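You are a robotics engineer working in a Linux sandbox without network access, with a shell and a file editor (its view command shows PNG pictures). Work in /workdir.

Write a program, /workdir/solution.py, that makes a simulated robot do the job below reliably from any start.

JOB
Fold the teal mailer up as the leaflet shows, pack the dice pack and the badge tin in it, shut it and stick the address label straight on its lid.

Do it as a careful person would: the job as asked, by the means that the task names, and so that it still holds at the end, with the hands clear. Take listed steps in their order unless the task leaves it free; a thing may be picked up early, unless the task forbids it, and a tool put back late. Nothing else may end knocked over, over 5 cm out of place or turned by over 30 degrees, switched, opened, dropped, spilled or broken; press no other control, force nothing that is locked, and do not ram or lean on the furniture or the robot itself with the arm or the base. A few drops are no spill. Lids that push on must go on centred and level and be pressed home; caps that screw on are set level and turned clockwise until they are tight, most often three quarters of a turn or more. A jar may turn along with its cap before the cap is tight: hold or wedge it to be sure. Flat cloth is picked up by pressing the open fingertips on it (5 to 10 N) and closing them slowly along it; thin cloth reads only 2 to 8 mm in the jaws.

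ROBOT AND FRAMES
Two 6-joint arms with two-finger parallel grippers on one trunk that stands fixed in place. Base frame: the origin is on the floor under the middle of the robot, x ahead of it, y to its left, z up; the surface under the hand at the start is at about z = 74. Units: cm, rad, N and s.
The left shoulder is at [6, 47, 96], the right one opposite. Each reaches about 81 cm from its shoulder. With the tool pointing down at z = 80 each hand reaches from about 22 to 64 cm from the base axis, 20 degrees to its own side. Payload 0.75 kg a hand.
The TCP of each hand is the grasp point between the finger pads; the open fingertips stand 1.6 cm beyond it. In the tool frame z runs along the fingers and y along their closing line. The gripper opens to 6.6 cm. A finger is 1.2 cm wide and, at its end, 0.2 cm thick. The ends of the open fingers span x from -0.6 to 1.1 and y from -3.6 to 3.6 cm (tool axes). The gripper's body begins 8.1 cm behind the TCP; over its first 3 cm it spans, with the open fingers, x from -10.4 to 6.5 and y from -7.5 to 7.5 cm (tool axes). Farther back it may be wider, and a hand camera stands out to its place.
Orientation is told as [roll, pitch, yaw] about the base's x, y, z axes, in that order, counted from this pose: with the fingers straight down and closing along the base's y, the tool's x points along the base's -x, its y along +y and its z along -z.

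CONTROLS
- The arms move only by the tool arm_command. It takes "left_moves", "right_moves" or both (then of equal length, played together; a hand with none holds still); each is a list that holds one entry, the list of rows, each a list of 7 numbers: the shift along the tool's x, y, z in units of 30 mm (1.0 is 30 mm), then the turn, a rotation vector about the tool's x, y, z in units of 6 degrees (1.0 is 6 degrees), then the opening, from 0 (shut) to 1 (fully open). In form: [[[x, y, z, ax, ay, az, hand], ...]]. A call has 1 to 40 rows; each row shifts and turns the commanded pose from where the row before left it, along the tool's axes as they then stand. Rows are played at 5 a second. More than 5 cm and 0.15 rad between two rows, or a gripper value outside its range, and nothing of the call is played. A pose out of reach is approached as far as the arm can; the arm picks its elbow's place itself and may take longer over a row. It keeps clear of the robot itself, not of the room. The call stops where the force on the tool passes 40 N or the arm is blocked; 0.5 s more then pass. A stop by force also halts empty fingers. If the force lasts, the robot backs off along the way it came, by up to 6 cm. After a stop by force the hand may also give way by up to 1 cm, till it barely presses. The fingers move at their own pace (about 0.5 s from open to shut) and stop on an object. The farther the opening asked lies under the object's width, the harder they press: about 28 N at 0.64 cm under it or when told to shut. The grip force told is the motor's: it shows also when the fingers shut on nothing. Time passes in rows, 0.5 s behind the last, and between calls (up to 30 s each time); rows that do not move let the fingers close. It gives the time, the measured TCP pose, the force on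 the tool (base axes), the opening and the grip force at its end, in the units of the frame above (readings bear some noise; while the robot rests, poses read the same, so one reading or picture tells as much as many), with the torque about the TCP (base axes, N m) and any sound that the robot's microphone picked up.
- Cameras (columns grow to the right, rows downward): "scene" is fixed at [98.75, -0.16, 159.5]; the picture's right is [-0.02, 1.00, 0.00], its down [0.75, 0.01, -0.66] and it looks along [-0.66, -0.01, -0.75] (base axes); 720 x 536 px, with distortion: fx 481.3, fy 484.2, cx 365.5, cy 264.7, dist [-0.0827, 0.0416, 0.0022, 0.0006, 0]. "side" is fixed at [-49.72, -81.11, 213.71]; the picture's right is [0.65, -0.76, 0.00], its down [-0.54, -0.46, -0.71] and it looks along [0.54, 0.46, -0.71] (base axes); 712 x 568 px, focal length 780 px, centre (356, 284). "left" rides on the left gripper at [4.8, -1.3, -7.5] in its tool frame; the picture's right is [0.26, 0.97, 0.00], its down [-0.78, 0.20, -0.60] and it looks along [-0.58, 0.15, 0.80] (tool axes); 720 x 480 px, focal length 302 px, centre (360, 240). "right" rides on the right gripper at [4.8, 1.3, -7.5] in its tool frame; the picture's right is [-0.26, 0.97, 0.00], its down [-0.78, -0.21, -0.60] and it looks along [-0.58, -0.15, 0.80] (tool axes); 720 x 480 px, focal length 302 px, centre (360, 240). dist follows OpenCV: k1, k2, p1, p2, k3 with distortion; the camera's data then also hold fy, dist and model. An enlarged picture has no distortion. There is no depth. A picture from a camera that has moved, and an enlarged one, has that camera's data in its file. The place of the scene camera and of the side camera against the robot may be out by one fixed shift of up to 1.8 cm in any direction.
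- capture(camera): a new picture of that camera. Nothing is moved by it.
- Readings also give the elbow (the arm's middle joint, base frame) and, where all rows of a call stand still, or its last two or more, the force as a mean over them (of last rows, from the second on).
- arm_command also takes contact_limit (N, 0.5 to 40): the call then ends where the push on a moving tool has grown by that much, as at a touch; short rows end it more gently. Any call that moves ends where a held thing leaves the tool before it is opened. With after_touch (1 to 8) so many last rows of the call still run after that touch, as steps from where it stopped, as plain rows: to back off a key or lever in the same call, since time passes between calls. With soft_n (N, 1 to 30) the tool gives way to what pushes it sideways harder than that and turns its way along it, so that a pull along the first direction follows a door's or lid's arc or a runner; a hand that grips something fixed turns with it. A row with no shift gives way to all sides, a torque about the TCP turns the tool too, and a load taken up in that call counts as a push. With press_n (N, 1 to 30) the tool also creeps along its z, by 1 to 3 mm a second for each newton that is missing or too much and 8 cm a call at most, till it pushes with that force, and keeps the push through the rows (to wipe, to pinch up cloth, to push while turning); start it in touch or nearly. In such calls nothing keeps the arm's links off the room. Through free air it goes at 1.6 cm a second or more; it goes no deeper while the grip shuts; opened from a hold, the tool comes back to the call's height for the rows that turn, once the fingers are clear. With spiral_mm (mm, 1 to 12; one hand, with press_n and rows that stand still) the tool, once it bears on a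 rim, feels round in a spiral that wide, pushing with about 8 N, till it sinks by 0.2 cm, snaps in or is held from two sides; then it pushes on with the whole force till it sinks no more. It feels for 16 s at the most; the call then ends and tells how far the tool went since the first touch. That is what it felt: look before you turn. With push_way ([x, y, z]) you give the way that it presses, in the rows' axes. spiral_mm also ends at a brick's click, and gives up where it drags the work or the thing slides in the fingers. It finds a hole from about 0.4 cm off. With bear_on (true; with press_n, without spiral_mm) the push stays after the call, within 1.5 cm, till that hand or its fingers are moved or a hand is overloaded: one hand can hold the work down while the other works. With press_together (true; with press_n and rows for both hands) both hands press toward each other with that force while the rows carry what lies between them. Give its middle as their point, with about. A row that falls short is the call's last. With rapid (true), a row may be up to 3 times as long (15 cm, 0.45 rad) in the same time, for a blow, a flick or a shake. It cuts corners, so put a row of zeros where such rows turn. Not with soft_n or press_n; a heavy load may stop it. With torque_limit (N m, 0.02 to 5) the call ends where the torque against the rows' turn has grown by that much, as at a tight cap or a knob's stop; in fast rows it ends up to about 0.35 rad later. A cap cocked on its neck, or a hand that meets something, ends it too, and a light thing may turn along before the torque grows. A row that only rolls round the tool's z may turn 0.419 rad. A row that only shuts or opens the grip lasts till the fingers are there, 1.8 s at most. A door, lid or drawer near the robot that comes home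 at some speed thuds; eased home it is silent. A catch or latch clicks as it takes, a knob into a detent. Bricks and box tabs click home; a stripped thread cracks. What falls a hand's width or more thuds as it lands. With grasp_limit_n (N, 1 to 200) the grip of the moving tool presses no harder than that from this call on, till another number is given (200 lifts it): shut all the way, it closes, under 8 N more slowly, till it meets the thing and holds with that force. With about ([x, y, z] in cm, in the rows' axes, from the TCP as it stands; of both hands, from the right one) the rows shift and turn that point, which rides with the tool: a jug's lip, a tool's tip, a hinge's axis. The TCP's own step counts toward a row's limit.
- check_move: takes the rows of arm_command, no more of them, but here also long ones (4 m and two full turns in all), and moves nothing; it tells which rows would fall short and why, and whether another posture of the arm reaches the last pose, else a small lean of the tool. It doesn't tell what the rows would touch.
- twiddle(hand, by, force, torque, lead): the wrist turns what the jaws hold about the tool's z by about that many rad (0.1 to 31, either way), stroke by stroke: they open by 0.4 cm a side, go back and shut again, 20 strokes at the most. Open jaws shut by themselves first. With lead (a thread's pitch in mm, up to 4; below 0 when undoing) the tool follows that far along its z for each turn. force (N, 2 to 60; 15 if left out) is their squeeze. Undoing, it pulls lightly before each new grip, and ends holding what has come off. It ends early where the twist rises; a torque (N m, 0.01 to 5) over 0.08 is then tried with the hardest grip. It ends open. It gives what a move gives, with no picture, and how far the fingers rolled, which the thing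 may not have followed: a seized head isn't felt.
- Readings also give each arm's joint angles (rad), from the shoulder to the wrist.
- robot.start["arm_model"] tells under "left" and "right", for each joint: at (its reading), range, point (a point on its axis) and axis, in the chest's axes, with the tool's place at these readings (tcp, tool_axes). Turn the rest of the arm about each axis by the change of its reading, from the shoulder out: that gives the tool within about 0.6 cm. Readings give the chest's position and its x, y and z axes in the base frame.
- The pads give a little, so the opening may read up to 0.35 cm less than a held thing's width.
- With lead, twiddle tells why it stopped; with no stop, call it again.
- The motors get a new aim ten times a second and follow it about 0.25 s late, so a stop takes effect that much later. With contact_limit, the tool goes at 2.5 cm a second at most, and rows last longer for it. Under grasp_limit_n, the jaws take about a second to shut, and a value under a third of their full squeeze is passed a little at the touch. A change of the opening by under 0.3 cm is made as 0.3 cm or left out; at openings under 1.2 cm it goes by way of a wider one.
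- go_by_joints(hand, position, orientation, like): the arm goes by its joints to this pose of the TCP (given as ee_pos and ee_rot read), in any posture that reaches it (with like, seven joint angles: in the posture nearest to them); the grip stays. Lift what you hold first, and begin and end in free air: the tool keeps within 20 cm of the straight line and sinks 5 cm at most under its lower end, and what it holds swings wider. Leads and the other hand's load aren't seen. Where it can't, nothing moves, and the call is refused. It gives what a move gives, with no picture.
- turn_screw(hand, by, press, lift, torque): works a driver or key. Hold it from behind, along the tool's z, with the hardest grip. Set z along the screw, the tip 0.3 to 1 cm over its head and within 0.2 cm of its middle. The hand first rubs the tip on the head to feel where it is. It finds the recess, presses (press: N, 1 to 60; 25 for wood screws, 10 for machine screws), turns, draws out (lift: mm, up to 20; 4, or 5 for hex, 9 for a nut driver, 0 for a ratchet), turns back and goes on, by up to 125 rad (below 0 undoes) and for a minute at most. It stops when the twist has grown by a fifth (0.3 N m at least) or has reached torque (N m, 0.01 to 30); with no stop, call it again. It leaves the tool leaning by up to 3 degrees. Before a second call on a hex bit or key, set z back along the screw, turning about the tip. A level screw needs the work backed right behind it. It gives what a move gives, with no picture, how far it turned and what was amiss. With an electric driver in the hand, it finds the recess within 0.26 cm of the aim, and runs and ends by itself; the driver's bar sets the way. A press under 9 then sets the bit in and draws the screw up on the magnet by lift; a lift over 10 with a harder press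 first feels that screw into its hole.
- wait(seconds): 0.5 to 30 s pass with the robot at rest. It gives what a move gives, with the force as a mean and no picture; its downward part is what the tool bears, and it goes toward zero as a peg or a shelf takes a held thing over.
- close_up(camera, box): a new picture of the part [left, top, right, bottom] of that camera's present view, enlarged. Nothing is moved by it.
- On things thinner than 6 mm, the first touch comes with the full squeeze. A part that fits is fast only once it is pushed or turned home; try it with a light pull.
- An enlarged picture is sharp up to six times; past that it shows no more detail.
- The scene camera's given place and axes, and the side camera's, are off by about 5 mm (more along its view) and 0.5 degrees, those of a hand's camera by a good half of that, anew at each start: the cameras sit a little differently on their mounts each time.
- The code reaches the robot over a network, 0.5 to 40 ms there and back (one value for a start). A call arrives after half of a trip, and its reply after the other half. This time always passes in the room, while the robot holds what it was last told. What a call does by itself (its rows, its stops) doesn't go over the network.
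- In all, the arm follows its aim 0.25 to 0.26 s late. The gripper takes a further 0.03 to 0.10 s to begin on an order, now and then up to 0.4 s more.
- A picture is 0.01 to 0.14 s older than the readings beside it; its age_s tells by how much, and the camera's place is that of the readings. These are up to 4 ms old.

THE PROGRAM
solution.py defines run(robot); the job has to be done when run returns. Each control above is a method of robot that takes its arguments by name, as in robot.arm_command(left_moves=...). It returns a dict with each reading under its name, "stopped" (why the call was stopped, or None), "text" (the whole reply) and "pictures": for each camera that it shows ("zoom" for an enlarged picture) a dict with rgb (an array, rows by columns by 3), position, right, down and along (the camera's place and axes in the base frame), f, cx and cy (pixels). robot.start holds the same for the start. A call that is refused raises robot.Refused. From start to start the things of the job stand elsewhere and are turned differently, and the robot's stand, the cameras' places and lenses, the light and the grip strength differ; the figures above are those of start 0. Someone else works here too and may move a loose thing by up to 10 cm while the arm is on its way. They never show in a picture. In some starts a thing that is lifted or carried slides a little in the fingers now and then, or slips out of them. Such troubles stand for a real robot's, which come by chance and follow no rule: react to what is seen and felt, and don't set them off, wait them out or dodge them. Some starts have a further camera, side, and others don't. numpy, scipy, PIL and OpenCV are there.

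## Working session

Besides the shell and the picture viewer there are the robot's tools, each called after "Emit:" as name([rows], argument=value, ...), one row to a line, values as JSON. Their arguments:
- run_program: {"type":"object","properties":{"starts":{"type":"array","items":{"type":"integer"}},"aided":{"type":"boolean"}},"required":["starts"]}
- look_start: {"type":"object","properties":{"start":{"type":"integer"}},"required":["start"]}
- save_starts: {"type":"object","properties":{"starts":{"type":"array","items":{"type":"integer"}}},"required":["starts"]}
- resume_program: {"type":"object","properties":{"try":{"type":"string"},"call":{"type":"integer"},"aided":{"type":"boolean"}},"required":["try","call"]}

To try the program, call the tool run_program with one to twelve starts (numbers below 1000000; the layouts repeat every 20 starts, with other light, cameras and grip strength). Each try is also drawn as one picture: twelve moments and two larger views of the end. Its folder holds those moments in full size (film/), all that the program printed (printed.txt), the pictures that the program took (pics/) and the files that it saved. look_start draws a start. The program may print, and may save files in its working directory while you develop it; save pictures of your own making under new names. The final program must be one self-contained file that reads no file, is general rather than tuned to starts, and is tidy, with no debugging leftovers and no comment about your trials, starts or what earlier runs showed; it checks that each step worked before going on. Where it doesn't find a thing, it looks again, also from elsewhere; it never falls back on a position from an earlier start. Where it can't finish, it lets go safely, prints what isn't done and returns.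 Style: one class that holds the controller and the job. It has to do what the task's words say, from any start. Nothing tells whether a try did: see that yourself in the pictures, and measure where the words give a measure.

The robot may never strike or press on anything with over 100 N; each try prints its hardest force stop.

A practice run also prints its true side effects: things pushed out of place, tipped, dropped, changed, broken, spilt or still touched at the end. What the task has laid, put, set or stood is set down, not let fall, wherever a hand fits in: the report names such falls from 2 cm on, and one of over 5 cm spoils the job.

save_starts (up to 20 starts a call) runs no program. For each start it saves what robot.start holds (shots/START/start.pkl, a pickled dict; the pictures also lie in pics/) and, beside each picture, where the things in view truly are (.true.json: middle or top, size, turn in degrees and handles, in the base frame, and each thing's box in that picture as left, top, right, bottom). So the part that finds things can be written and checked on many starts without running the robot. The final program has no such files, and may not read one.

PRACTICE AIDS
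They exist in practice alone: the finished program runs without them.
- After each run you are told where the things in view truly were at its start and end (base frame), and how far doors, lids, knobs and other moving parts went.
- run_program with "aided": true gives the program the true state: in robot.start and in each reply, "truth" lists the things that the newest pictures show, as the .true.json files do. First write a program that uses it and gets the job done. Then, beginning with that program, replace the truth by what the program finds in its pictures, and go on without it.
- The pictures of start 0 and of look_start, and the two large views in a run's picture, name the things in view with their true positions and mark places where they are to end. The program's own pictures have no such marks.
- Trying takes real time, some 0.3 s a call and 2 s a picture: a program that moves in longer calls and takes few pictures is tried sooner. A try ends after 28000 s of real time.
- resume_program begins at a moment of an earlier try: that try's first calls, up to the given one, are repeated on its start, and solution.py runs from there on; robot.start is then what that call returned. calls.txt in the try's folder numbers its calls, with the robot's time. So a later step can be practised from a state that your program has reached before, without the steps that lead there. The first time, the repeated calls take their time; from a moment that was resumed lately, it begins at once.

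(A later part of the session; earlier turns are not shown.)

```bash
cd /workdir && dev/s 112 112
```

```text
112_start72 OK 0:1 1:0 2:2 3:3 4:3 5:2 6:3 7:1 8:2 9:4 10:1 11:2 12:2 13:2 14:2 END 388 t 1105.7 ['382 label off [0.9 -0.4] -0.5 true [0.9 -0.1 -0.1 0.0]']
112_start73 OK 0:1 1:0 2:2 3:3 4:3 5:2 6:3 7:1 8:2 9:4 10:1 11:3 12:2 13:2 14:2 END 408 t 1141.5 ['402 label off [0 0.1] -0.7 true [0.0 0.2 -0.1 -1.0]']
      [11] the dice pack was missed
112_start74 OK 0:1 1:0 2:3 3:3 4:3 5:2 6:3 7:1 8:2 9:4 10:1 11:2 12:2 13:2 14:2 END 389 t 1081.9 ['383 label off [-0.1 0.0] -0.9 true [-0.1 -0.2 -0.1 -1.0]']
112_start75 OK 0:1 1:1 2:2 3:3 4:3 5:2 6:3 7:2 8:2 9:4 10:1 11:2 12:2 13:2 14:2 END 435 t 1178.0 ['429 label off [0.1 0.2] 0.6 true [0.0 0.3 -0.1 1.0]']
112_start76 OK 0:1 1:0 2:2 3:3 4:3 5:2 6:3 7:1 8:2 9:4 10:1 11:2 12:2 13:2 14:2 END 382 t 1072.6 ['376 label off [0.1 -0.1] -0.7 true [0.1 -0.3 -0.1 -1.0]']
112_start77 OK 0:1 1:0 2:2 3:3 4:3 5:2 6:3 7:1 8:2 9:4 10:1 11:3 12:2 13:2 14:2 END 406 t 1122.5 ['400 label off [-0.1 0.3] -0.7 true [-0.1 0.3 -0.1 0.0]']
112_start78 OK 0:1 1:1 2:2 3:3 4:3 5:2 6:3 7:1 8:2 9:4 10:1 11:2 12:2 13:2 14:2 END 410 t 1153.9 ['404 label off [0.1 0.1] -0.5 true [-0.1 0.2 -0.1 0.0]']
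112_start79 OK 0:1 1:0 2:2 3:3 4:3 5:2 6:3 7:1 8:2 9:4 10:1 11:2 12:2 13:2 14:2 END 388 t 1088.6 ['382 label off [-0.1 0.1] -0.1 true [-0.2 0.1 -0.1 0.0]']
112_start80 OK 0:1 1:0 2:3 3:3 4:3 5:2 6:3 7:1 8:2 9:4 10:1 11:2 12:2 13:2 14:2 END 390 t 1099.4 ['384 label off [0.2 0.3] -0.4 true [0.3 0.2 -0.1 0.0]']
112_start81 OK 0:1 1:1 2:3 3:3 4:3 5:2 6:3 7:1 8:2 9:4 10:1 11:2 12:2 13:2 14:2 END 416 t 1139.0 ['410 label off [0 0.4] -1.2 true [0 0.5 -0.1 -1.0]']
112_start82 OK 0:1 1:0 2:2 3:3 4:3 5:2 6:3 7:1 8:2 9:4 10:1 11:2 12:2 13:2 14:2 END 379 t 1077.3 ['373 label off [0.1 -0.1] -0.9 true [0.0 0.1 -0.1 0.0]']
112_start83 FAIL 0:1 1:0 END 52 t 84.8 []
      [1] Not done: making room laying the mailer square folding the back wall folding the front 
```

```bash
cd /workdir && ls && dev/l 112_start83 2>&1 | tail -40
```

```text
cal.pkl
dev
fit0.py
fit1.py
fit2.py
geo.py
pics
rect.py
runs
shots
solution.py
src
start0
t.py
v
/workdir/runs/112_start83
== 0 finding the mailer @0 t=0 cpu=0
19 cal agree 0.93 edges [130 118 163 193 112 78 92 82 144 169] box [28.8 1.3 -72.0] gauge [0.3 0.2 0]
22 calibrate [0.0 0 0.0] 383 95 2 |
== 1 making room @22 t=42 cpu=11
24   pack met 0.75 [0.4 -0.5 -3.2]
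26   pack met 0.97 [0.2 -0.3 -0.6]
28   tin met 0.29 [-1.0 -0.5 0.0]
30   tin met 0.20 [11.6 23.5 0.0]
32   tin met 0.29 [0.9 0.2 0.0]
34   tin met 0.24 [13.7 29.7 0.0]
36   tin met 0.39 [0.5 -0.4 0.0]
38   tin met 0.60 [0.2 -0.3 0.0]
40   tin met 0.29 [-1.1 -0.5 0.0]
42   tin met 0.85 [0.3 0 0.0]
44   tin met 0.30 [-1.3 -0.7 0.0]
46   tin met 0.00 
PRINT Not done: making room laying the mailer square folding the back wall folding the front 
END 52 t 84.8
```

```bash
cd /workdir && wc src/*.py && cat src/a_base.py
```

```text
  363  2465 16179 src/a_base.py
  225  1324 11031 src/b_motion.py
  270  1808 15453 src/c_vision.py
  767  4981 40681 src/d_job.py
 1625 10578 83344 total
"""Folds the teal mailer, packs the dice pack and the badge tin, shuts it and labels its lid.

The work is laid out in the mailer's frame: X along the front wall to the robot's right, Y toward the lid,
Z up from the table (cm, degrees, N). The hand cameras first calibrate both arms on the flat blank; from then
on a hinged model of the blank is fitted to their pictures to follow the mailer and to check every fold.
"""
import re
from contextlib import suppress
from itertools import cycle

import cv2
import numpy as np
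from scipy.ndimage import map_coordinates
from scipy.optimize import least_squares
from scipy.spatial.transform import Rotation

LEFT, RIGHT = -1, 1
HANDS = {LEFT: 'left', RIGHT: 'right'}
UP = np.array([0, 0, 1.])
DOWN = np.diag([-1., 1, -1])
TABLE = 74.
SQUARE = -np.pi / 2

SHOULDERS = {side: np.array([6., -47 * side, 96]) for side in HANDS}
UPPER_ARM, FOREARM, ELBOW_OFFSET = np.hypot(30, 6), 30., np.arctan2(6, 30)
FLANGE = np.array([[0, 0, 1.], [0, 1, 0], [-1, 0, 0]])
Q_LOW = np.array([-3., -1.78, .52, -3, -1.8, -3])
Q_HIGH = np.array([3., 1.18, 3.07, 3, 2.16, 3])
STIFFNESS = np.array([43, 265, 227, 10, 37, 10.])
SAG = np.array([0, .0028, .0016, .013, 0, 0])
FRICTION = np.array([.0023, .0025, .001, .0033, .0033, .002])
LOAD_FRICTION = np.array([0, .00145, .0017, 0, 0, 0])
TIP, SPAN = np.array([.31, 0, 1.6]), 6.6
HAND_CORNERS = np.array([(x, y * side, z) for side in HANDS for x, y, z in
                         ((-10.4, 2.3, -8.1), (6.5, 2.8, -7.4), (0, 7.7, -8.1), (-2.4, 5.6, -5.1), (2.3, 5.6, -5.1))])
FINGER_CORNERS = np.array([(x, y, z) for xs, ys, z in (((-.18, .8), (0, .3), 1.6), ((-2.4, 2.3), (0, 2.3), -5.1))
                           for x in xs for y in ys])
FINGER_HUE = np.array([1.02, 1, .91])
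PLATFORM, LEAFLET = (18, 83.3), np.array([63, -8, 91.])
FOCAL, CENTRE = 302.1, np.array([359.5, 239.5])

# Calibration of one arm: six joint offsets, a shift of its base, a shift and a turn of its camera.
CAL_MEAN = np.r_[np.radians([1, 0, 0, -3.5, 1, 0]), np.zeros(9)]
CAL_SPREAD = np.r_[np.radians([1.5, .7, .7, 3, 1.2, 2]), [.5] * 3, [.25] * 3, [.006] * 3]


def vec(*values):
    return np.array(values, float)


def unit(v):
    return np.asarray(v, float) / np.linalg.norm(v)


def turn(rotvec):
    return cv2.Rodrigues(np.asarray(rotvec, float))[0]


def turn_vector(R):
    return Rotation.from_matrix(R).as_rotvec()


def rx(degrees):
    return turn([np.radians(degrees), 0, 0])


def ry(degrees):
    return turn([0, np.radians(degrees), 0])


def rz(degrees):
    return turn([0, 0, np.radians(degrees)])


def lean(side, inward, back=0, roll=0):
    """Tool axes: the tip leans inward and toward the lid; at roll 0 the jaws close along X."""
    return ry(side * inward) @ rx(back) @ rz(90 - side * roll) @ DOWN


def tilt(side, by, azimuth, roll=0):
    """Tool axes: the tip leans by an angle toward an azimuth counted from inward toward the lid."""
    a = np.radians(azimuth)
    return turn(np.radians(by) * vec(np.sin(a), side * np.cos(a), 0)) @ rz(90 - side * roll) @ DOWN


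def lower(R):
    """Which finger's tip is the lower one."""
    return -np.sign(R[2, 1])


def fingertip(opening, finger):
    return TIP + [0, finger * (opening * SPAN / 2 + .1), 0]


def key(at=None, R=None, jaw=None, rows=1, push=None, finger=None):
    """A waypoint of a fingertip (finger 0: midway between both); what is left out stays as it is."""
    given = dict(at=at, R=R, jaw=jaw, rows=rows, push=push, finger=finger)
    return {name: np.array(value, float) if name == 'at' else value for name, value in given.items() if value is not None}


def arm_chain(side, q):
    """TCP, tool axes, and the joints' axes and places in the base frame."""
    shoulder = SHOULDERS[side]
    waist = turn([0, 0, side * q[0]])
    upper = waist @ turn([0, q[1], 0])
    fore = upper @ turn([0, q[2] - np.pi / 2, 0])
    rolled = fore @ turn([side * q[3], 0, 0])
    hand = rolled @ turn([0, q[4], 0])
    elbow = shoulder + upper @ [6, 0, 30]
    wrist = elbow + fore[:, 0] * FOREARM
    axes = np.array([side * UP, waist[:, 1], waist[:, 1], side * fore[:, 0], rolled[:, 1], side * hand[:, 0]])
    places = np.array([shoulder, shoulder, elbow, wrist, wrist, wrist])
    return wrist + hand[:, 0] * 20, hand @ turn([side * q[5], 0, 0]) @ FLANGE, axes, places


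def arm_joints(side, tcp, R):
    """Joint angles for a TCP pose; beyond its reach the arm is stretched toward it."""
    w = tcp - 20 * R[:, 2] - SHOULDERS[side]
    cosine = np.clip((w @ w - UPPER_ARM ** 2 - FOREARM ** 2) / (2 * UPPER_ARM * FOREARM), -1, 1)
    heading, bend = np.arctan2(w[1], w[0]), np.arccos(cosine)
    rise = np.arctan2(np.hypot(w[0], w[1]), w[2]) - np.arctan2(FOREARM * np.sin(bend), UPPER_ARM + FOREARM * cosine)
    M = (turn([0, 0, heading]) @ turn([0, rise + bend - np.pi / 2, 0])).T @ R @ FLANGE.T
    return vec(side * heading, rise - ELBOW_OFFSET, bend + ELBOW_OFFSET, side * np.arctan2(M[1, 0], -M[2, 0]),
               np.arccos(np.clip(M[0, 0], -1, 1)), side * np.arctan2(M[0, 1], M[0, 2]))


def gravity_torque(side, q):
    tcp, R, axes, places = arm_chain(side, q)
    masses = [((places[1] + places[2]) / 2, .8, 2), ((places[2] + places[3]) / 2, .9, 3),
              (tcp - R[:, 2] * 11 - R[:, 0] * 2.5, .9, 6)]
    return sum((np.cross(axes, at - places) @ -UP) * .098 * kg * (np.arange(6) < joints) for at, kg, joints in masses)


def blank_panels():
    """The flat blank: name -> (parent, point on the crease, crease axis, outline counter-clockwise)."""
    def mirrored(half):
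        return half + [(-x, y) for x, y in half[::-1]]

    def flipped(half):
        return [(x, -y) for x, y in half[::-1]]

    panels = {
        'base': (None, None, None, mirrored([(9.33, -5.4), (9.33, 5.4)])),
        'front': ('base', (0, -5.4), (-1, 0, 0), mirrored([(.5, -10.4), (1, -11.28), (9, -11.28), (9, -5.4)])),
        'back': ('base', (0, 5.4), (1, 0, 0), mirrored([(9, 5.4), (9, 11.29)])),
        'lid': ('back', (0, 11.29), (1, 0, 0), mirrored([(8.22, 11.29), (8.22, 21.73)])),
        'tuck': ('lid', (0, 21.73), (1, 0, 0), mirrored([(7.67, 21.73), (7.67, 25), (7.4, 26), (6.67, 26.73), (5.67, 27)]))}
    ear = [(9, 5.74), (13.45, 5.74), (13.9, 6.1), (13.9, 9.5), (11.3, 10.95), (9, 11.05)]
    tabbed = [(21.57, 1.9), (21.92, 2), (21.92, 3.75), (21.57, 3.85), (21.57, 4.8), (15.92, 5.06)]
    wing = [(8.22, 11.4), (9.32, 11.87), (10.44, 12.56), (11.9, 14.11), (13.14, 16.02), (13.14, 19.3), (8.22, 21.06)]
    for side, hand in HANDS.items():
        for name, parent, crease, outline in (
                ('front ear', 'front', 9, flipped(ear)), ('back ear', 'back', 9, ear), ('wing', 'lid', 8.22, wing),
                ('outer wall', 'base', 9.33, [(9.33, -5.51), (15.23, -5.51), (15.23, 5.51), (9.33, 5.51)]),
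                ('wall top', hand + ' outer wall', 15.23, [(15.23, -5.08), (15.92, -5.08), (15.92, 5.08), (15.23, 5.08)]),
                ('inner wall', hand + ' wall top', 15.92, flipped(tabbed) + tabbed)):
            panels[f'{hand} {name}'] = (parent, (side * crease, 0), (0, -side, 0), [(side * x, y) for x, y in outline][::side])
    return panels


PANELS = blank_panels()
NAMES = list(PANELS)
CARD = .3


def panel_frames(folds):
    """Turn and shift of every panel from its place in the flat blank, for crease angles by name."""
    turns, shifts = [np.eye(3)], [np.zeros(3)]
    for name in NAMES[1:]:
        parent, point, axis, _ = PANELS[name]
        R, t = turns[NAMES.index(parent)], shifts[NAMES.index(parent)]
        Q, p = turn(np.radians(folds.get(name, 0)) * vec(*axis)), vec(*point, CARD / 2)
        turns.append(R @ Q)
        shifts.append(t + R @ (p - Q @ p))
    return np.array(turns), np.array(shifts)


def on_panel(folds, name, x, y, z=CARD / 2):
    """Where a point of the flat blank lies under the given folds, and how its panel is turned."""
    turns, shifts = panel_frames(folds)
    i = NAMES.index(name)
    return shifts[i] + turns[i] @ [x, y, z], turns[i]


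def blank_chart():
    """A picture of the flat blank, 20 px per cm, that holds each panel's number and -1 beside the card."""
    chart = np.full((1200, 1200), -1, np.int32)
    for i, name in enumerate(NAMES):
        cv2.fillPoly(chart, [np.round((np.array(PANELS[name][3]) + 30) * 20).astype(np.int32)], i)
    return chart


CHART = blank_chart()


def panel_at(points):
    cell = np.clip(np.round((points[..., :2] + 30) * 20), 0, 1199).astype(int)
    return CHART[cell[..., 1], cell[..., 0]]


def rim_points(outline, gap):
    """Points along a counter-clockwise outline, and the outward normals there."""
    points, normals = [], []
    for a, b in zip(np.array(outline, float), np.roll(outline, -1, 0)):
        count = int(np.linalg.norm(b - a) / gap)
        for u in (np.arange(count) + .5) / max(count, 1):
            points.append([*(a + (b - a) * u), 0])
            normals.append(unit([b[1] - a[1], a[0] - b[0], 0]))
    return np.array(points), np.array(normals)


def blank_rims():
    rims = [rim_points(PANELS[name][3], .5) for name in NAMES]
    points, normals = (np.vstack(part) for part in zip(*rims))
    panel = np.concatenate([np.full(len(rim[0]), i) for i, rim in enumerate(rims)])
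    return points, normals, panel, panel_at(points + normals * .1) < 0


RIM, RIM_NORMAL, RIM_PANEL, RIM_CUT = blank_rims()


def finger_rims():
    """Points on the outline of the open fingers as a hand camera sees them, and the outline's direction."""
    points, directions = [], []
    for finger in (1, -1):
        a, b, c = vec(-.176, 3.338, 1.588), vec(.803, 3.338, 1.588), vec(.803, 3.612, 1.588)
        for start, end, steps in ((a, b, np.linspace(.2, .8, 8)), (a + [-1.05, .282, -3], a, np.linspace(0, .9, 10)),
                                  (c, c + [.538, .975, -2.5], np.linspace(.12, 1, 10))):
            points += [(start + (end - start) * u) * [1, finger, 1] for u in steps]
            directions += [unit(end - start) * [finger, 1, finger]] * len(steps)
    return np.array(points), np.array(directions)


FINGER_RIM, FINGER_WAY = finger_rims()
GRID = np.mgrid[8:720:16, 8:480:16].reshape(2, -1).T.astype(float)


def project(points, eye, axes):
    """Pixels and depths of points for a hand camera."""
    d = (points - eye) @ axes
    depth = np.maximum(d[..., 2], .5)
    return d[..., :2] / depth[..., None] * FOCAL + CENTRE, depth


def rays(pixels, axes):
    return np.c_[(pixels - CENTRE) / FOCAL, np.ones(len(pixels))] @ axes.T


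def across(pixels, ahead):
    """Unit normals of the picture lines from pixels to ahead."""
    t = ahead - pixels
    return np.c_[-t[:, 1], t[:, 0]] / (np.linalg.norm(t, axis=1)[:, None] + 1e-9)


def sample(image, pixels, outside=0.):
    return map_coordinates(image, [pixels[..., 1], pixels[..., 0]], order=1, cval=outside)


def find_edges(image, pixels, normals, reach, hidden):
    """Looks along each normal, reach pixels either way, for the best fall in the image: its place and size."""
    step = np.maximum(reach / 16, .4)[:, None]
    offsets, half = step * np.arange(-16, 17), np.maximum(step, 1.2)

    def along(image, offsets, outside=0.):
        return sample(image, pixels[:, None] + normals[:, None] * offsets[..., None], outside)

    fall = np.clip(along(image, offsets - half) - along(image, offsets + half), 0, None)
    fall *= (along(hidden, offsets, 1.) < .1) & (np.abs(offsets) <= np.maximum(reach, 2.5)[:, None])
    best = (fall * (1 - .02 * np.abs(np.arange(-16, 17)))).argmax(1)
    weight = fall * (np.abs(offsets - offsets[np.arange(len(best)), best, None]) <= 1.7 * half)
    shift = (weight * offsets).sum(1) / (weight.sum(1) + 1e-9)
    return pixels + normals * shift[:, None], fall.max(1)


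def box_frame(pose):
    return vec(pose[0], pose[1], TABLE), turn([0, 0, pose[2]])


def soften(residuals, scale):
    """Residuals whose squares grow only slowly past the scale, so that stray edges count for little."""
    return np.sign(residuals) * scale * np.sqrt(np.log1p((residuals / scale) ** 2))


def prism(outline, low, high):
    return np.array([(x, y, z) for x, y in outline for z in (low, high)], float)


def oblong(length, width):
    return [(x * length / 2, y * width / 2) for x in (-1, 1) for y in (-1, 1)]


DICE, TIN, LABEL, HELD_LABEL = 'dice pack', 'badge tin', 'address label', 'held label'
FEEDER_TOP, LID_TOP = 7.5, 6.1
SHAPES = {DICE: prism(oblong(5.4, 3.7), 0, 1.8),
          TIN: prism([(2.35 * np.cos(a), 2.35 * np.sin(a)) for a in np.arange(20) * np.pi / 10], .7, 1.7),
          LABEL: prism(oblong(8, 7), 0, 0),
          HELD_LABEL: np.array([(4, -3.5, .2), (4, 3.5, -.5), (0, 3.5, -1.3), (-3.75, 3.4, -2.7), (-3.9, -3.45, -1.4)])}
TURNS = {DICE: (0, 90), TIN: (0,), LABEL: (0, 90), HELD_LABEL: (0, 90, 180, 270)}


def colour_masks(image, name):
    """Where a picture has a thing's colour, from loose to strict."""
    red, green, blue = image.transpose(2, 0, 1)
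    if name == DICE:
        return [(np.minimum(red, blue) - green) / (image.max(2) + 25) > level for level in (.04, .09)]
    if name == TIN:
        return [(np.minimum(red, 1.25 * green) - blue) / (red + 25) > level for level in (.45, .52, .6)]
    return [blue > level for level in (90, 120, 150, 180, 205, 230)]


# Places on the table for the stages of the work, and the hand poses (tip, tilt, azimuth, roll) for calibrating.
FOR_LID, FOR_BACK, FOR_FRONT, FOR_REST = (32, 2), (35, 2), (42, 1), (37.2, 2.5)
FOR_SIDE = {LEFT: (38.5, 1), RIGHT: (38.5, 9)}
FIRST_LOOKS = (((13, 4, 17), 15, 30, 0), ((12, -2, 9), 10, 0, -60), ((13, 8, 10), 10, 60, 60),
               ((15, 4, 13), 35, 80, -10), ((12, 8, 13), 30, -50, -90))
SECOND_LOOKS = (((15, -5, 15), 40, 5, 0), ((14, 10, 8), 25, 0, 20), ((17, 14, 9), 50, -5, -30), ((12, 12, 14), 25, 10, 100))
LOW_OUTLOOK, HIGH_OUTLOOK = ((15, -7, 16), 40), ((19, -4, 22), 58)
SEARCH = {LEFT: ((42, 36), (55, 32), (30, 32), (55, 45), (36, 48), (33, 20), (54, 20)),
          RIGHT: ((46, -42), (35, -38), (56, -38), (36, -55), (52, -54))}
SPARE_SPOTS = ((36, 36), (46, 36), (56, 35), (63, 33), (25, 30))
DISC = np.array([(x, y, 0) for x in np.arange(-5, 5.1, .2) for y in np.arange(-5, 5.1, .2) if np.hypot(x, y) < 5])

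# The fingertip that curls an inner wall down (x, z, lean, lean back, opening, push): at first, and once it has been bent.
CURL = ((14.5, 10, 20, 16, 1, 0, 0), (11, 9.8, 20, 16, 1, .5, 0), (8, 9, 18, 20, 1, .8, -.3), (6, 7.5, 16, 23, 1, .5, -.8),
        (4.8, 5.8, 14, 25, 1, 0, -1.5), (4.6, 3.8, 12, 26, .95, -.7, -2), (5.3, 2.2, 8, 26, .78, -1.5, -1.5),
        (6.5, 1.5, 3, 26, .55, -1, 0))
CURL_AGAIN = ((14, 8.5, 48, 0, 1, 0, 0), (9.5, 8.5, 48, 0, 1, .5, 0), (7, 8, 46, 5, .72, 1, 0), (5.8, 6.4, 25, 18, .68, .5, -1),
              (5.2, 3.8, 12, 25, .78, -.5, -2)) + CURL[-2:]
LABEL_SPOT = vec(1.8, -.3, LID_TOP)
LABEL_CORNER = vec(2.9, -2.6, 0)
WIDEST_BEARING = 31  # Beyond it the forearm that lands the label would have to roll past its stop.


def beside(side, x, z):
    """A point in the plane in which the side walls are worked, x out from the middle."""
    return vec(side * x, -1, z)


def inward(side, x, z):
    return vec(-side * x, 0, z)


def on_side(side, angle, r):
    """A point r from the crease along a side wall that stands at an angle."""
    return beside(side, 9.33 + r * np.cos(np.radians(angle)), CARD / 2 + r * np.sin(np.radians(angle)))


def on_wall(end, x, angle, r):
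    """A point r from the crease along the front (end -1) or back wall (end 1), and the way that folds it on."""
    cosine, sine = np.cos(np.radians(angle)), np.sin(np.radians(angle))
    return vec(x, end * (5.4 + r * cosine), CARD / 2 + r * sine), vec(0, -end * sine, cosine)


def tuck_grip(side, lid, tuck):
    """Fingertip and tool axes of a hand pinching the tuck flap from beyond its edge."""
    at, _ = on_panel({'back': 90, 'lid': lid, 'tuck': tuck}, 'tuck', side * 2.5, 23.85)
    return at, rx(lid + tuck) @ (lean(RIGHT, 20, 0, 90) if side == RIGHT else lean(LEFT, 12, 0, -90))


def flap_grip(folds, name, x, y, yaw):
    """Fingertip and tool axes of the left hand pinching a flap by its faces."""
    at, Q = on_panel(folds, name, x, y)
    return at, Q @ rz(yaw) @ np.array([[0, 0, 1.], [1, 0, 0], [0, 1, 0]])
```

```bash
cd /workdir && cat src/c_vision.py; ls runs/112_start83 runs/112_start83/pics
```

```text
    # Seeing

    def lens(self, side, cal):
        """Place and axes of a hand's camera in its tool frame."""
        axes = np.array([[-.256 * side, .9667, 0], [-.775, -.205 * side, -.597], [-.577, -.153 * side, .802]]).T
        return vec(4.81, 1.28 * side, -7.53) + cal[9:12], turn(cal[12:15]) @ Rotation.from_matrix(axes).as_matrix()

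    def camera(self, side, q, cal):
        tcp, R = self.true_pose(side, q, cal)
        eye, axes = self.lens(side, cal)
        return tcp + R @ eye, R @ axes

    def look(self, side):
        rgb = self.call('capture', camera=HANDS[side])['pictures'][HANDS[side]]['rgb']
        return self.make_view(side, self.joints(side), rgb)

    def make_view(self, side, q, rgb):
        """A hand's picture, its colours balanced on the grey fingers, with where it is teal and where the robot hides the view."""
        fingers = np.zeros(rgb.shape[:2], np.uint8)
        for finger in (-1, 1):
            corners = project((FINGER_CORNERS + [0, self.width(side) / 2, 0]) * [1, finger, 1], *self.lens(side, self.cal[side]))[0]
            cv2.fillConvexPoly(fingers, cv2.convexHull(corners.astype(np.int32)), 1)
        if side not in self.balance:
            grey = np.median(rgb[fingers > 0], 0) + 1
            self.balance[side] = np.clip(FINGER_HUE * grey[1] / grey, .8, 1.25).astype(np.float32)
        image = cv2.GaussianBlur(rgb * self.balance[side], (0, 0), .6)
        cyan = (image[..., 1] + image[..., 2]) / 2
        tealness = (cyan - image[..., 0]) / (cyan + 12)
        dark = ((image.max(2) < 88) & (tealness < .25) & (tealness > -.3)).astype(np.uint8)
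        dark = cv2.morphologyEx(dark, cv2.MORPH_OPEN, np.ones((11, 11))) | fingers
        dark[[0, -1]] = dark[:, [0, -1]] = 1
        eye, axes = self.camera(side, q, self.cal[side])
        return dict(side=side, q=q, eye=eye, axes=axes, image=image, teal=np.clip((tealness - .12) / .3, 0, 1),
                    hidden=cv2.dilate(dark, np.ones((7, 7))).astype(np.float32))

    def card_frames(self, pose, folds):
        origin, B = box_frame(pose)
        turns, shifts = panel_frames(folds)
        return B @ turns, origin + shifts @ B.T

    def card_depths(self, view, pixels, turns, shifts):
        """For each pixel and panel, how far off the panel lies there; endless where it is missed."""
        eyes = np.einsum('pji,pj->pi', turns, view['eye'] - shifts)
        ways = (rays(pixels, view['axes']) @ turns).transpose(1, 0, 2)
        far = (CARD / 2 - eyes[:, 2]) / (ways[..., 2] + 1e-9)
        return np.where((panel_at(eyes + ways * far[..., None]) == np.arange(len(NAMES))) & (far > 0), far, np.inf)

    def card_edges(self, view, pose, folds, reach):
        """Seeks the card's edges that should show in a view, reach cm around where the model has them.

        Returns the edge points in the flat blank, their panels, the pixels found with their normals,
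        and for each point whether it was found.
        """
        turns, shifts = self.card_frames(pose, folds)
        eye, axes = view['eye'], view['axes']
        eyes = np.einsum('pji,pj->pi', turns, eye - shifts)
        flat = RIM + UP * CARD * (eyes[RIM_PANEL, 2:] > CARD / 2)
        R = turns[RIM_PANEL]
        points = np.einsum('nij,nj->ni', R, flat) + shifts[RIM_PANEL]
        outward = np.einsum('nij,nj->ni', R, RIM_NORMAL)
        pixels, depth = project(points, eye, axes)
        normals = across(pixels, project(points + np.cross(R[:, :, 2], outward) * .05, eye, axes)[0])
        normals *= np.sign(((project(points + outward * .05, eye, axes)[0] - pixels) * normals).sum(1))[:, None]
        to_eye = (eye - points) / np.linalg.norm(eye - points, axis=1)[:, None]

        def other_card(pixels):
            depths = self.card_depths(view, pixels, turns, shifts)
            return np.where(np.arange(len(NAMES)) != RIM_PANEL[:, None], depths, np.inf).min(1)

        cut_shows = RIM_CUT & (CARD * FOCAL / depth * (outward * to_eye).sum(1) > 2)
        beyond = np.where(RIM_CUT, 3, .45 * FOCAL / depth)[:, None]
        shows = (other_card(pixels) > depth - .4) & (cut_shows | np.isinf(other_card(pixels + beyond * normals)))
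        shows &= RIM_CUT | np.isinf(self.card_depths(view, pixels + beyond * normals, turns, shifts).min(1))
        shows &= (depth > 4) & (np.abs((R[:, :, 2] * to_eye).sum(1)) > .2) & (sample(view['hidden'], pixels, 1.) < .1)
        shows &= ~np.isin(RIM_PANEL, [NAMES.index(name) for name in self.locked if 'ear' in name or 'inner' in name])
        found, fall = find_edges(view['teal'], pixels[shows], normals[shows], reach * FOCAL / depth[shows], view['hidden'])
        return flat[shows], RIM_PANEL[shows], found, normals[shows], fall > .35

    def misfit(self, edges, frames, eye, axes):
        """How far the found edges lie from the model's, in cm."""
        flat, panel, found, normals, seen = edges
        pixels, depth = project(np.einsum('nij,nj->ni', frames[0][panel], flat) + frames[1][panel], eye, axes)
        return (((pixels - found) * normals).sum(1) * depth / FOCAL)[seen]

    def fit_card(self, views, pose, folds, free, reaches=(1.5, 1.5, .9, .5, .3, .2)):
        """Fits the mailer's pose and the free creases to the views: the pose, the folds and what was found."""
        start = x = np.r_[pose, [folds[name] for name in free]]
        spread = np.r_[2, 2, .1, [15.] * len(free)]

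        def state(x):
            return x[:3], {**folds, **dict(zip(free, x[3:]))}

        for reach in reaches:
            edges = [self.card_edges(view, *state(x), reach) for view in views]

            def residuals(x):
                frames = self.card_frames(*state(x))
                misfits = [self.misfit(e, frames, view['eye'], view['axes']) for e, view in zip(edges, views)]
                return np.r_[soften(np.concatenate(misfits), reach / 3) * 4, (x - start) / spread]

            x = least_squares(residuals, x, x_scale=spread, max_nfev=8).x
        return *state(x), np.concatenate([e[4] for e in edges])

    def outline_error(self, views, pose, folds):
        """The share of the teal, the leaflet's apart, on which the views and the model disagree."""
        frames, wrong, teal = self.card_frames(pose, folds), 0, 1
        for view in views:
            pixels = GRID[sample(view['hidden'], GRID) < .1]
            covered = np.isfinite(self.card_depths(view, pixels, *frames).min(1))
            ways = rays(pixels, view['axes'])
            ahead = view['eye'] + ways * (LEAFLET[0] - view['eye'][0]) / np.maximum(ways[:, :1], 1e-3)
            seen = (sample(view['teal'], pixels) > .5) & (covered | (np.abs(ahead - LEAFLET) > (1, 38, 17)).any(1))
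            wrong += (covered != seen).sum()
            teal += seen.sum()
        return wrong / teal

    def search_card(self, views):
        """The mailer's rough pose, wherever it may lie."""
        def error(pose):
            return self.outline_error(views, pose, self.folds)

        starts = [self.box + [x, y, a] for x in (-7, 0, 7) for y in (-8, 0, 8) for a in (-.5, 0, .5)]
        ends = []
        for pose in sorted(starts, key=error)[:3]:
            for step in (3, 3, 3, 2, 2, 1, 1, .5, .5):
                for axis in np.diag([1, 1, .05]) * step:
                    pose = min((pose, pose - axis, pose + axis), key=error)
            ends.append(pose)
        return min(ends, key=error)

    def scan_folds(self, views, scan):
        """The folds that fit the views best, with the creases in scan tried over their ranges (from, to)."""
        moved = []
        for i, name in enumerate(NAMES[1:], 1):
            if name in scan or NAMES.index(PANELS[name][0]) in moved:
                moved.append(i)

        def score(folds):
            edges = [self.card_edges(view, self.box, folds, .25) for view in views]
            found = sum((np.where(e[4], 1, -1.5) * np.isin(e[1], moved)).sum() for e in edges)
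            return found - 300 * self.outline_error(views, self.box, folds)

        ends = []
        starts = [{name: low + share * (high - low) for name, (low, high) in scan.items()} for share in (0, .55) if len(scan) > 1]
        for start in [{}] + starts:
            folds = {**self.folds, **start}
            for name, (low, high) in scan.items():
                folds = max(({**folds, name: float(angle)} for angle in range(low, high + 1, 4)), key=score)
            ends.append(folds)
        return max(ends, key=score)

    def survey(self, scan=None):
        """Looks with both hands and updates the mailer's pose and its creases.

        The creases in scan are sought over their whole range (from, to), the others near where they were.
        """
        views = [self.look(side) for side in HANDS]
        scan = scan or {}
        free = [name for name, angle in self.folds.items() if name in scan or abs(angle) > 5 and name not in self.locked]
        for lost in (False, True):
            if lost:
                self.box = self.search_card(views)
            self.box = self.fit_card(views, self.box, self.folds, [], (1.5, 1.5, .8, .4))[0]
            self.folds = self.scan_folds(views, scan)
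            self.box, self.folds, found = self.fit_card(views, self.box, self.folds, free, (.8, .5, .3, .2))
            self.mismatch = self.outline_error(views, self.box, self.folds)
            if found.sum() > 40 and found.mean() > .6 and self.mismatch < .55:
                return
        raise RuntimeError('the mailer does not look as expected')

    def free_edges(self, view, pose):
        """The flat blank's edges in a view whose camera is not well known yet."""
        view = dict(view)
        frames = self.card_frames(pose, self.folds)
        for reach in (2.5, 2.5, 1.8, 1.2, .7, .45, .3, .2):
            edges = self.card_edges(view, pose, self.folds, reach)

            def residuals(x):
                misfit = self.misfit(edges, frames, view['eye'] + x[:3], turn(x[3:]) @ view['axes'])
                return np.r_[soften(misfit, reach / 5) * 16, x[:3] * .3, x[3:] * 3]

            x = least_squares(residuals, np.zeros(6), x_scale=[1] * 3 + [.05] * 3, max_nfev=8).x
            view['eye'], view['axes'] = view['eye'] + x[:3], turn(x[3:]) @ view['axes']
        return self.card_edges(view, pose, self.folds, .2)

    def finger_edges(self, view, reach):
        """The outline of the open fingers, which ties the camera to the fingertips."""
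        lens = self.lens(view['side'], self.cal[view['side']])
        pixels = project(FINGER_RIM, *lens)[0]
        normals = across(pixels, project(FINGER_RIM + FINGER_WAY * .01, *lens)[0])
        found, fall = find_edges(view['image'].max(2), pixels, normals, np.full(len(pixels), reach), 0 * view['hidden'])
        return found, normals * (fall > 20)[:, None]

    def fit_arms(self, sightings):
        """Fits both arms' calibration and the blank's pose in each set of views; tells how well they agree."""
        spread = np.r_[CAL_SPREAD, CAL_SPREAD, [5, 5, .2] * len(sightings)]
        poses = np.concatenate([pose for pose, _ in sightings])
        x, mean = np.r_[self.cal[LEFT], self.cal[RIGHT], poses], np.r_[CAL_MEAN, CAL_MEAN, poses]
        for reach in (16, 8, 3):
            fingers = [[self.finger_edges(view, reach) for view in views] for _, views in sightings]

            def residuals(x):
                cal, misfits = {LEFT: x[:15], RIGHT: x[15:30]}, []
                for (_, views), outlines, pose in zip(sightings, fingers, x[30:].reshape(-1, 3)):
                    frames = self.card_frames(pose, self.folds)
                    for view, (found, normals) in zip(views, outlines):
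                        side = view['side']
                        misfits.append(self.misfit(view['edges'], frames, *self.camera(side, view['q'], cal[side])) * 15)
                        misfits.append(((project(FINGER_RIM, *self.lens(side, cal[side]))[0] - found) * normals).sum(1))
                return np.r_[soften(np.concatenate(misfits), reach / 3) * .3, (x - mean) / spread]

            fit = least_squares(residuals, x, x_scale=spread, max_nfev=15)
            x = fit.x
            self.cal, self.box = {LEFT: x[:15], RIGHT: x[15:30]}, x[-3:]
        return (np.abs(fit.fun) < .3).mean()

    def calibrate(self, outlooks):
        """Looks at the flat blank from several sides and calibrates the arms on it."""
        views = []
        middle, axes = self.in_box((self.box[0], self.box[1] / 2, SQUARE))
        for (x, y, z), by, azimuth, roll in outlooks:
            self.swing({side: key(middle + axes @ vec(side * x, y, z), axes @ tilt(side, by, azimuth, roll), 1)
                        for side in HANDS})
            views += [self.look(side) for side in HANDS]
        pose = self.search_card(views[:6])
        for view in views:
            view['edges'] = self.free_edges(view, pose)
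        before, sightings = self.cal, self.sightings + [(pose, views)]
        if sum(view['edges'][4].sum() for view in views) < 300 or self.fit_arms(sightings) < .7:
            self.cal, self.box = before, pose
            raise RuntimeError('the pictures of the flat mailer do not agree')
        self.sightings = sightings
        self.stand_by(*HANDS)

    def find_thing(self, view, name, floor):
        """Fits a thing's outline to the blobs of its colour: how much of it is met, and its place."""
        eye, axes, shape = view['eye'], view['axes'], SHAPES[name] + UP * floor
        best, height = (0, None), TABLE + shape[:, 2].max()
        extent = cv2.contourArea(cv2.convexHull(shape[:, :2].astype(np.float32)))
        for mask in colour_masks(view['image'], name):
            mask = cv2.morphologyEx(mask.astype(np.uint8), cv2.MORPH_CLOSE, np.ones((3, 3)))
            for contour in cv2.findContours(mask, cv2.RETR_EXTERNAL, cv2.CHAIN_APPROX_NONE)[0]:
                pixels = contour[::max(1, len(contour) // 120), 0].astype(float)
                ways = rays(pixels, axes)
                if len(pixels) < 40 or ways[:, 2].max() > -.2:
                    continue
                flat = (eye + ways * ((height - eye[2]) / ways[:, 2:]))[:, :2].astype(np.float32)
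                middle, _, angle = cv2.minAreaRect(flat)
                if not (.25 < cv2.contourArea(cv2.convexHull(flat)) / extent < 2.5 and 15 < middle[0] < 78):
                    continue

                def misfit(place):
                    origin, B = box_frame(place)
                    corners, depth = project(origin + shape @ B.T, eye, axes)
                    corners = corners[cv2.convexHull(corners.astype(np.float32), returnPoints=False)[:, 0]]
                    normals = -across(corners, np.roll(corners, -1, 0))
                    outside = (pixels @ normals.T - (corners * normals).sum(1)).max(1) + .5
                    return outside * depth.mean() / FOCAL, cv2.arcLength(corners.astype(np.float32), True)

                for quarter in TURNS[name]:
                    start = place = vec(*middle, np.radians(angle + quarter))
                    for scale in (.4, .12):
                        place = least_squares(lambda x: np.r_[soften(misfit(x)[0], scale), (x - start) * .05],
                                              place, x_scale=[1, 1, .3], max_nfev=10).x
                    off, around = misfit(place)
                    met = np.exp(-(off / .25) ** 2).mean() * min(1, cv2.arcLength(contour, True) / around)
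                    if met > best[0]:
                        best = met, place
        return best

runs/112_start83:
calls.txt
film
film.png
log.txt
pics
printed.txt
rec.pkl
solution.py

runs/112_start83/pics:
000_left.json
000_left.png
000_right.json
000_right.png
000_scene.json
000_scene.png
000_side.json
000_side.png
003_left.json
003_left.png
004_right.json
004_right.png
007_left.json
007_left.png
008_right.json
008_right.png
010_left.json
010_left.png
011_right.json
011_right.png
014_left.json
014_left.png
015_right.json
015_right.png
017_left.json
017_left.png
018_right.json
018_right.png
021_left.json
021_left.png
022_right.json
022_right.png
025_left.json
025_left.png
026_right.json
026_right.png
028_left.json
028_left.png
031_left.json
031_left.png
033_left.json
033_left.png
035_left.json
035_left.png
038_left.json
038_left.png
040_left.json
040_left.png
043_left.json
043_left.png
045_left.json
045_left.png
047_left.json
047_left.png
050_left.json
050_left.png
052_left.json
052_left.png
055_left.json
055_left.png
```

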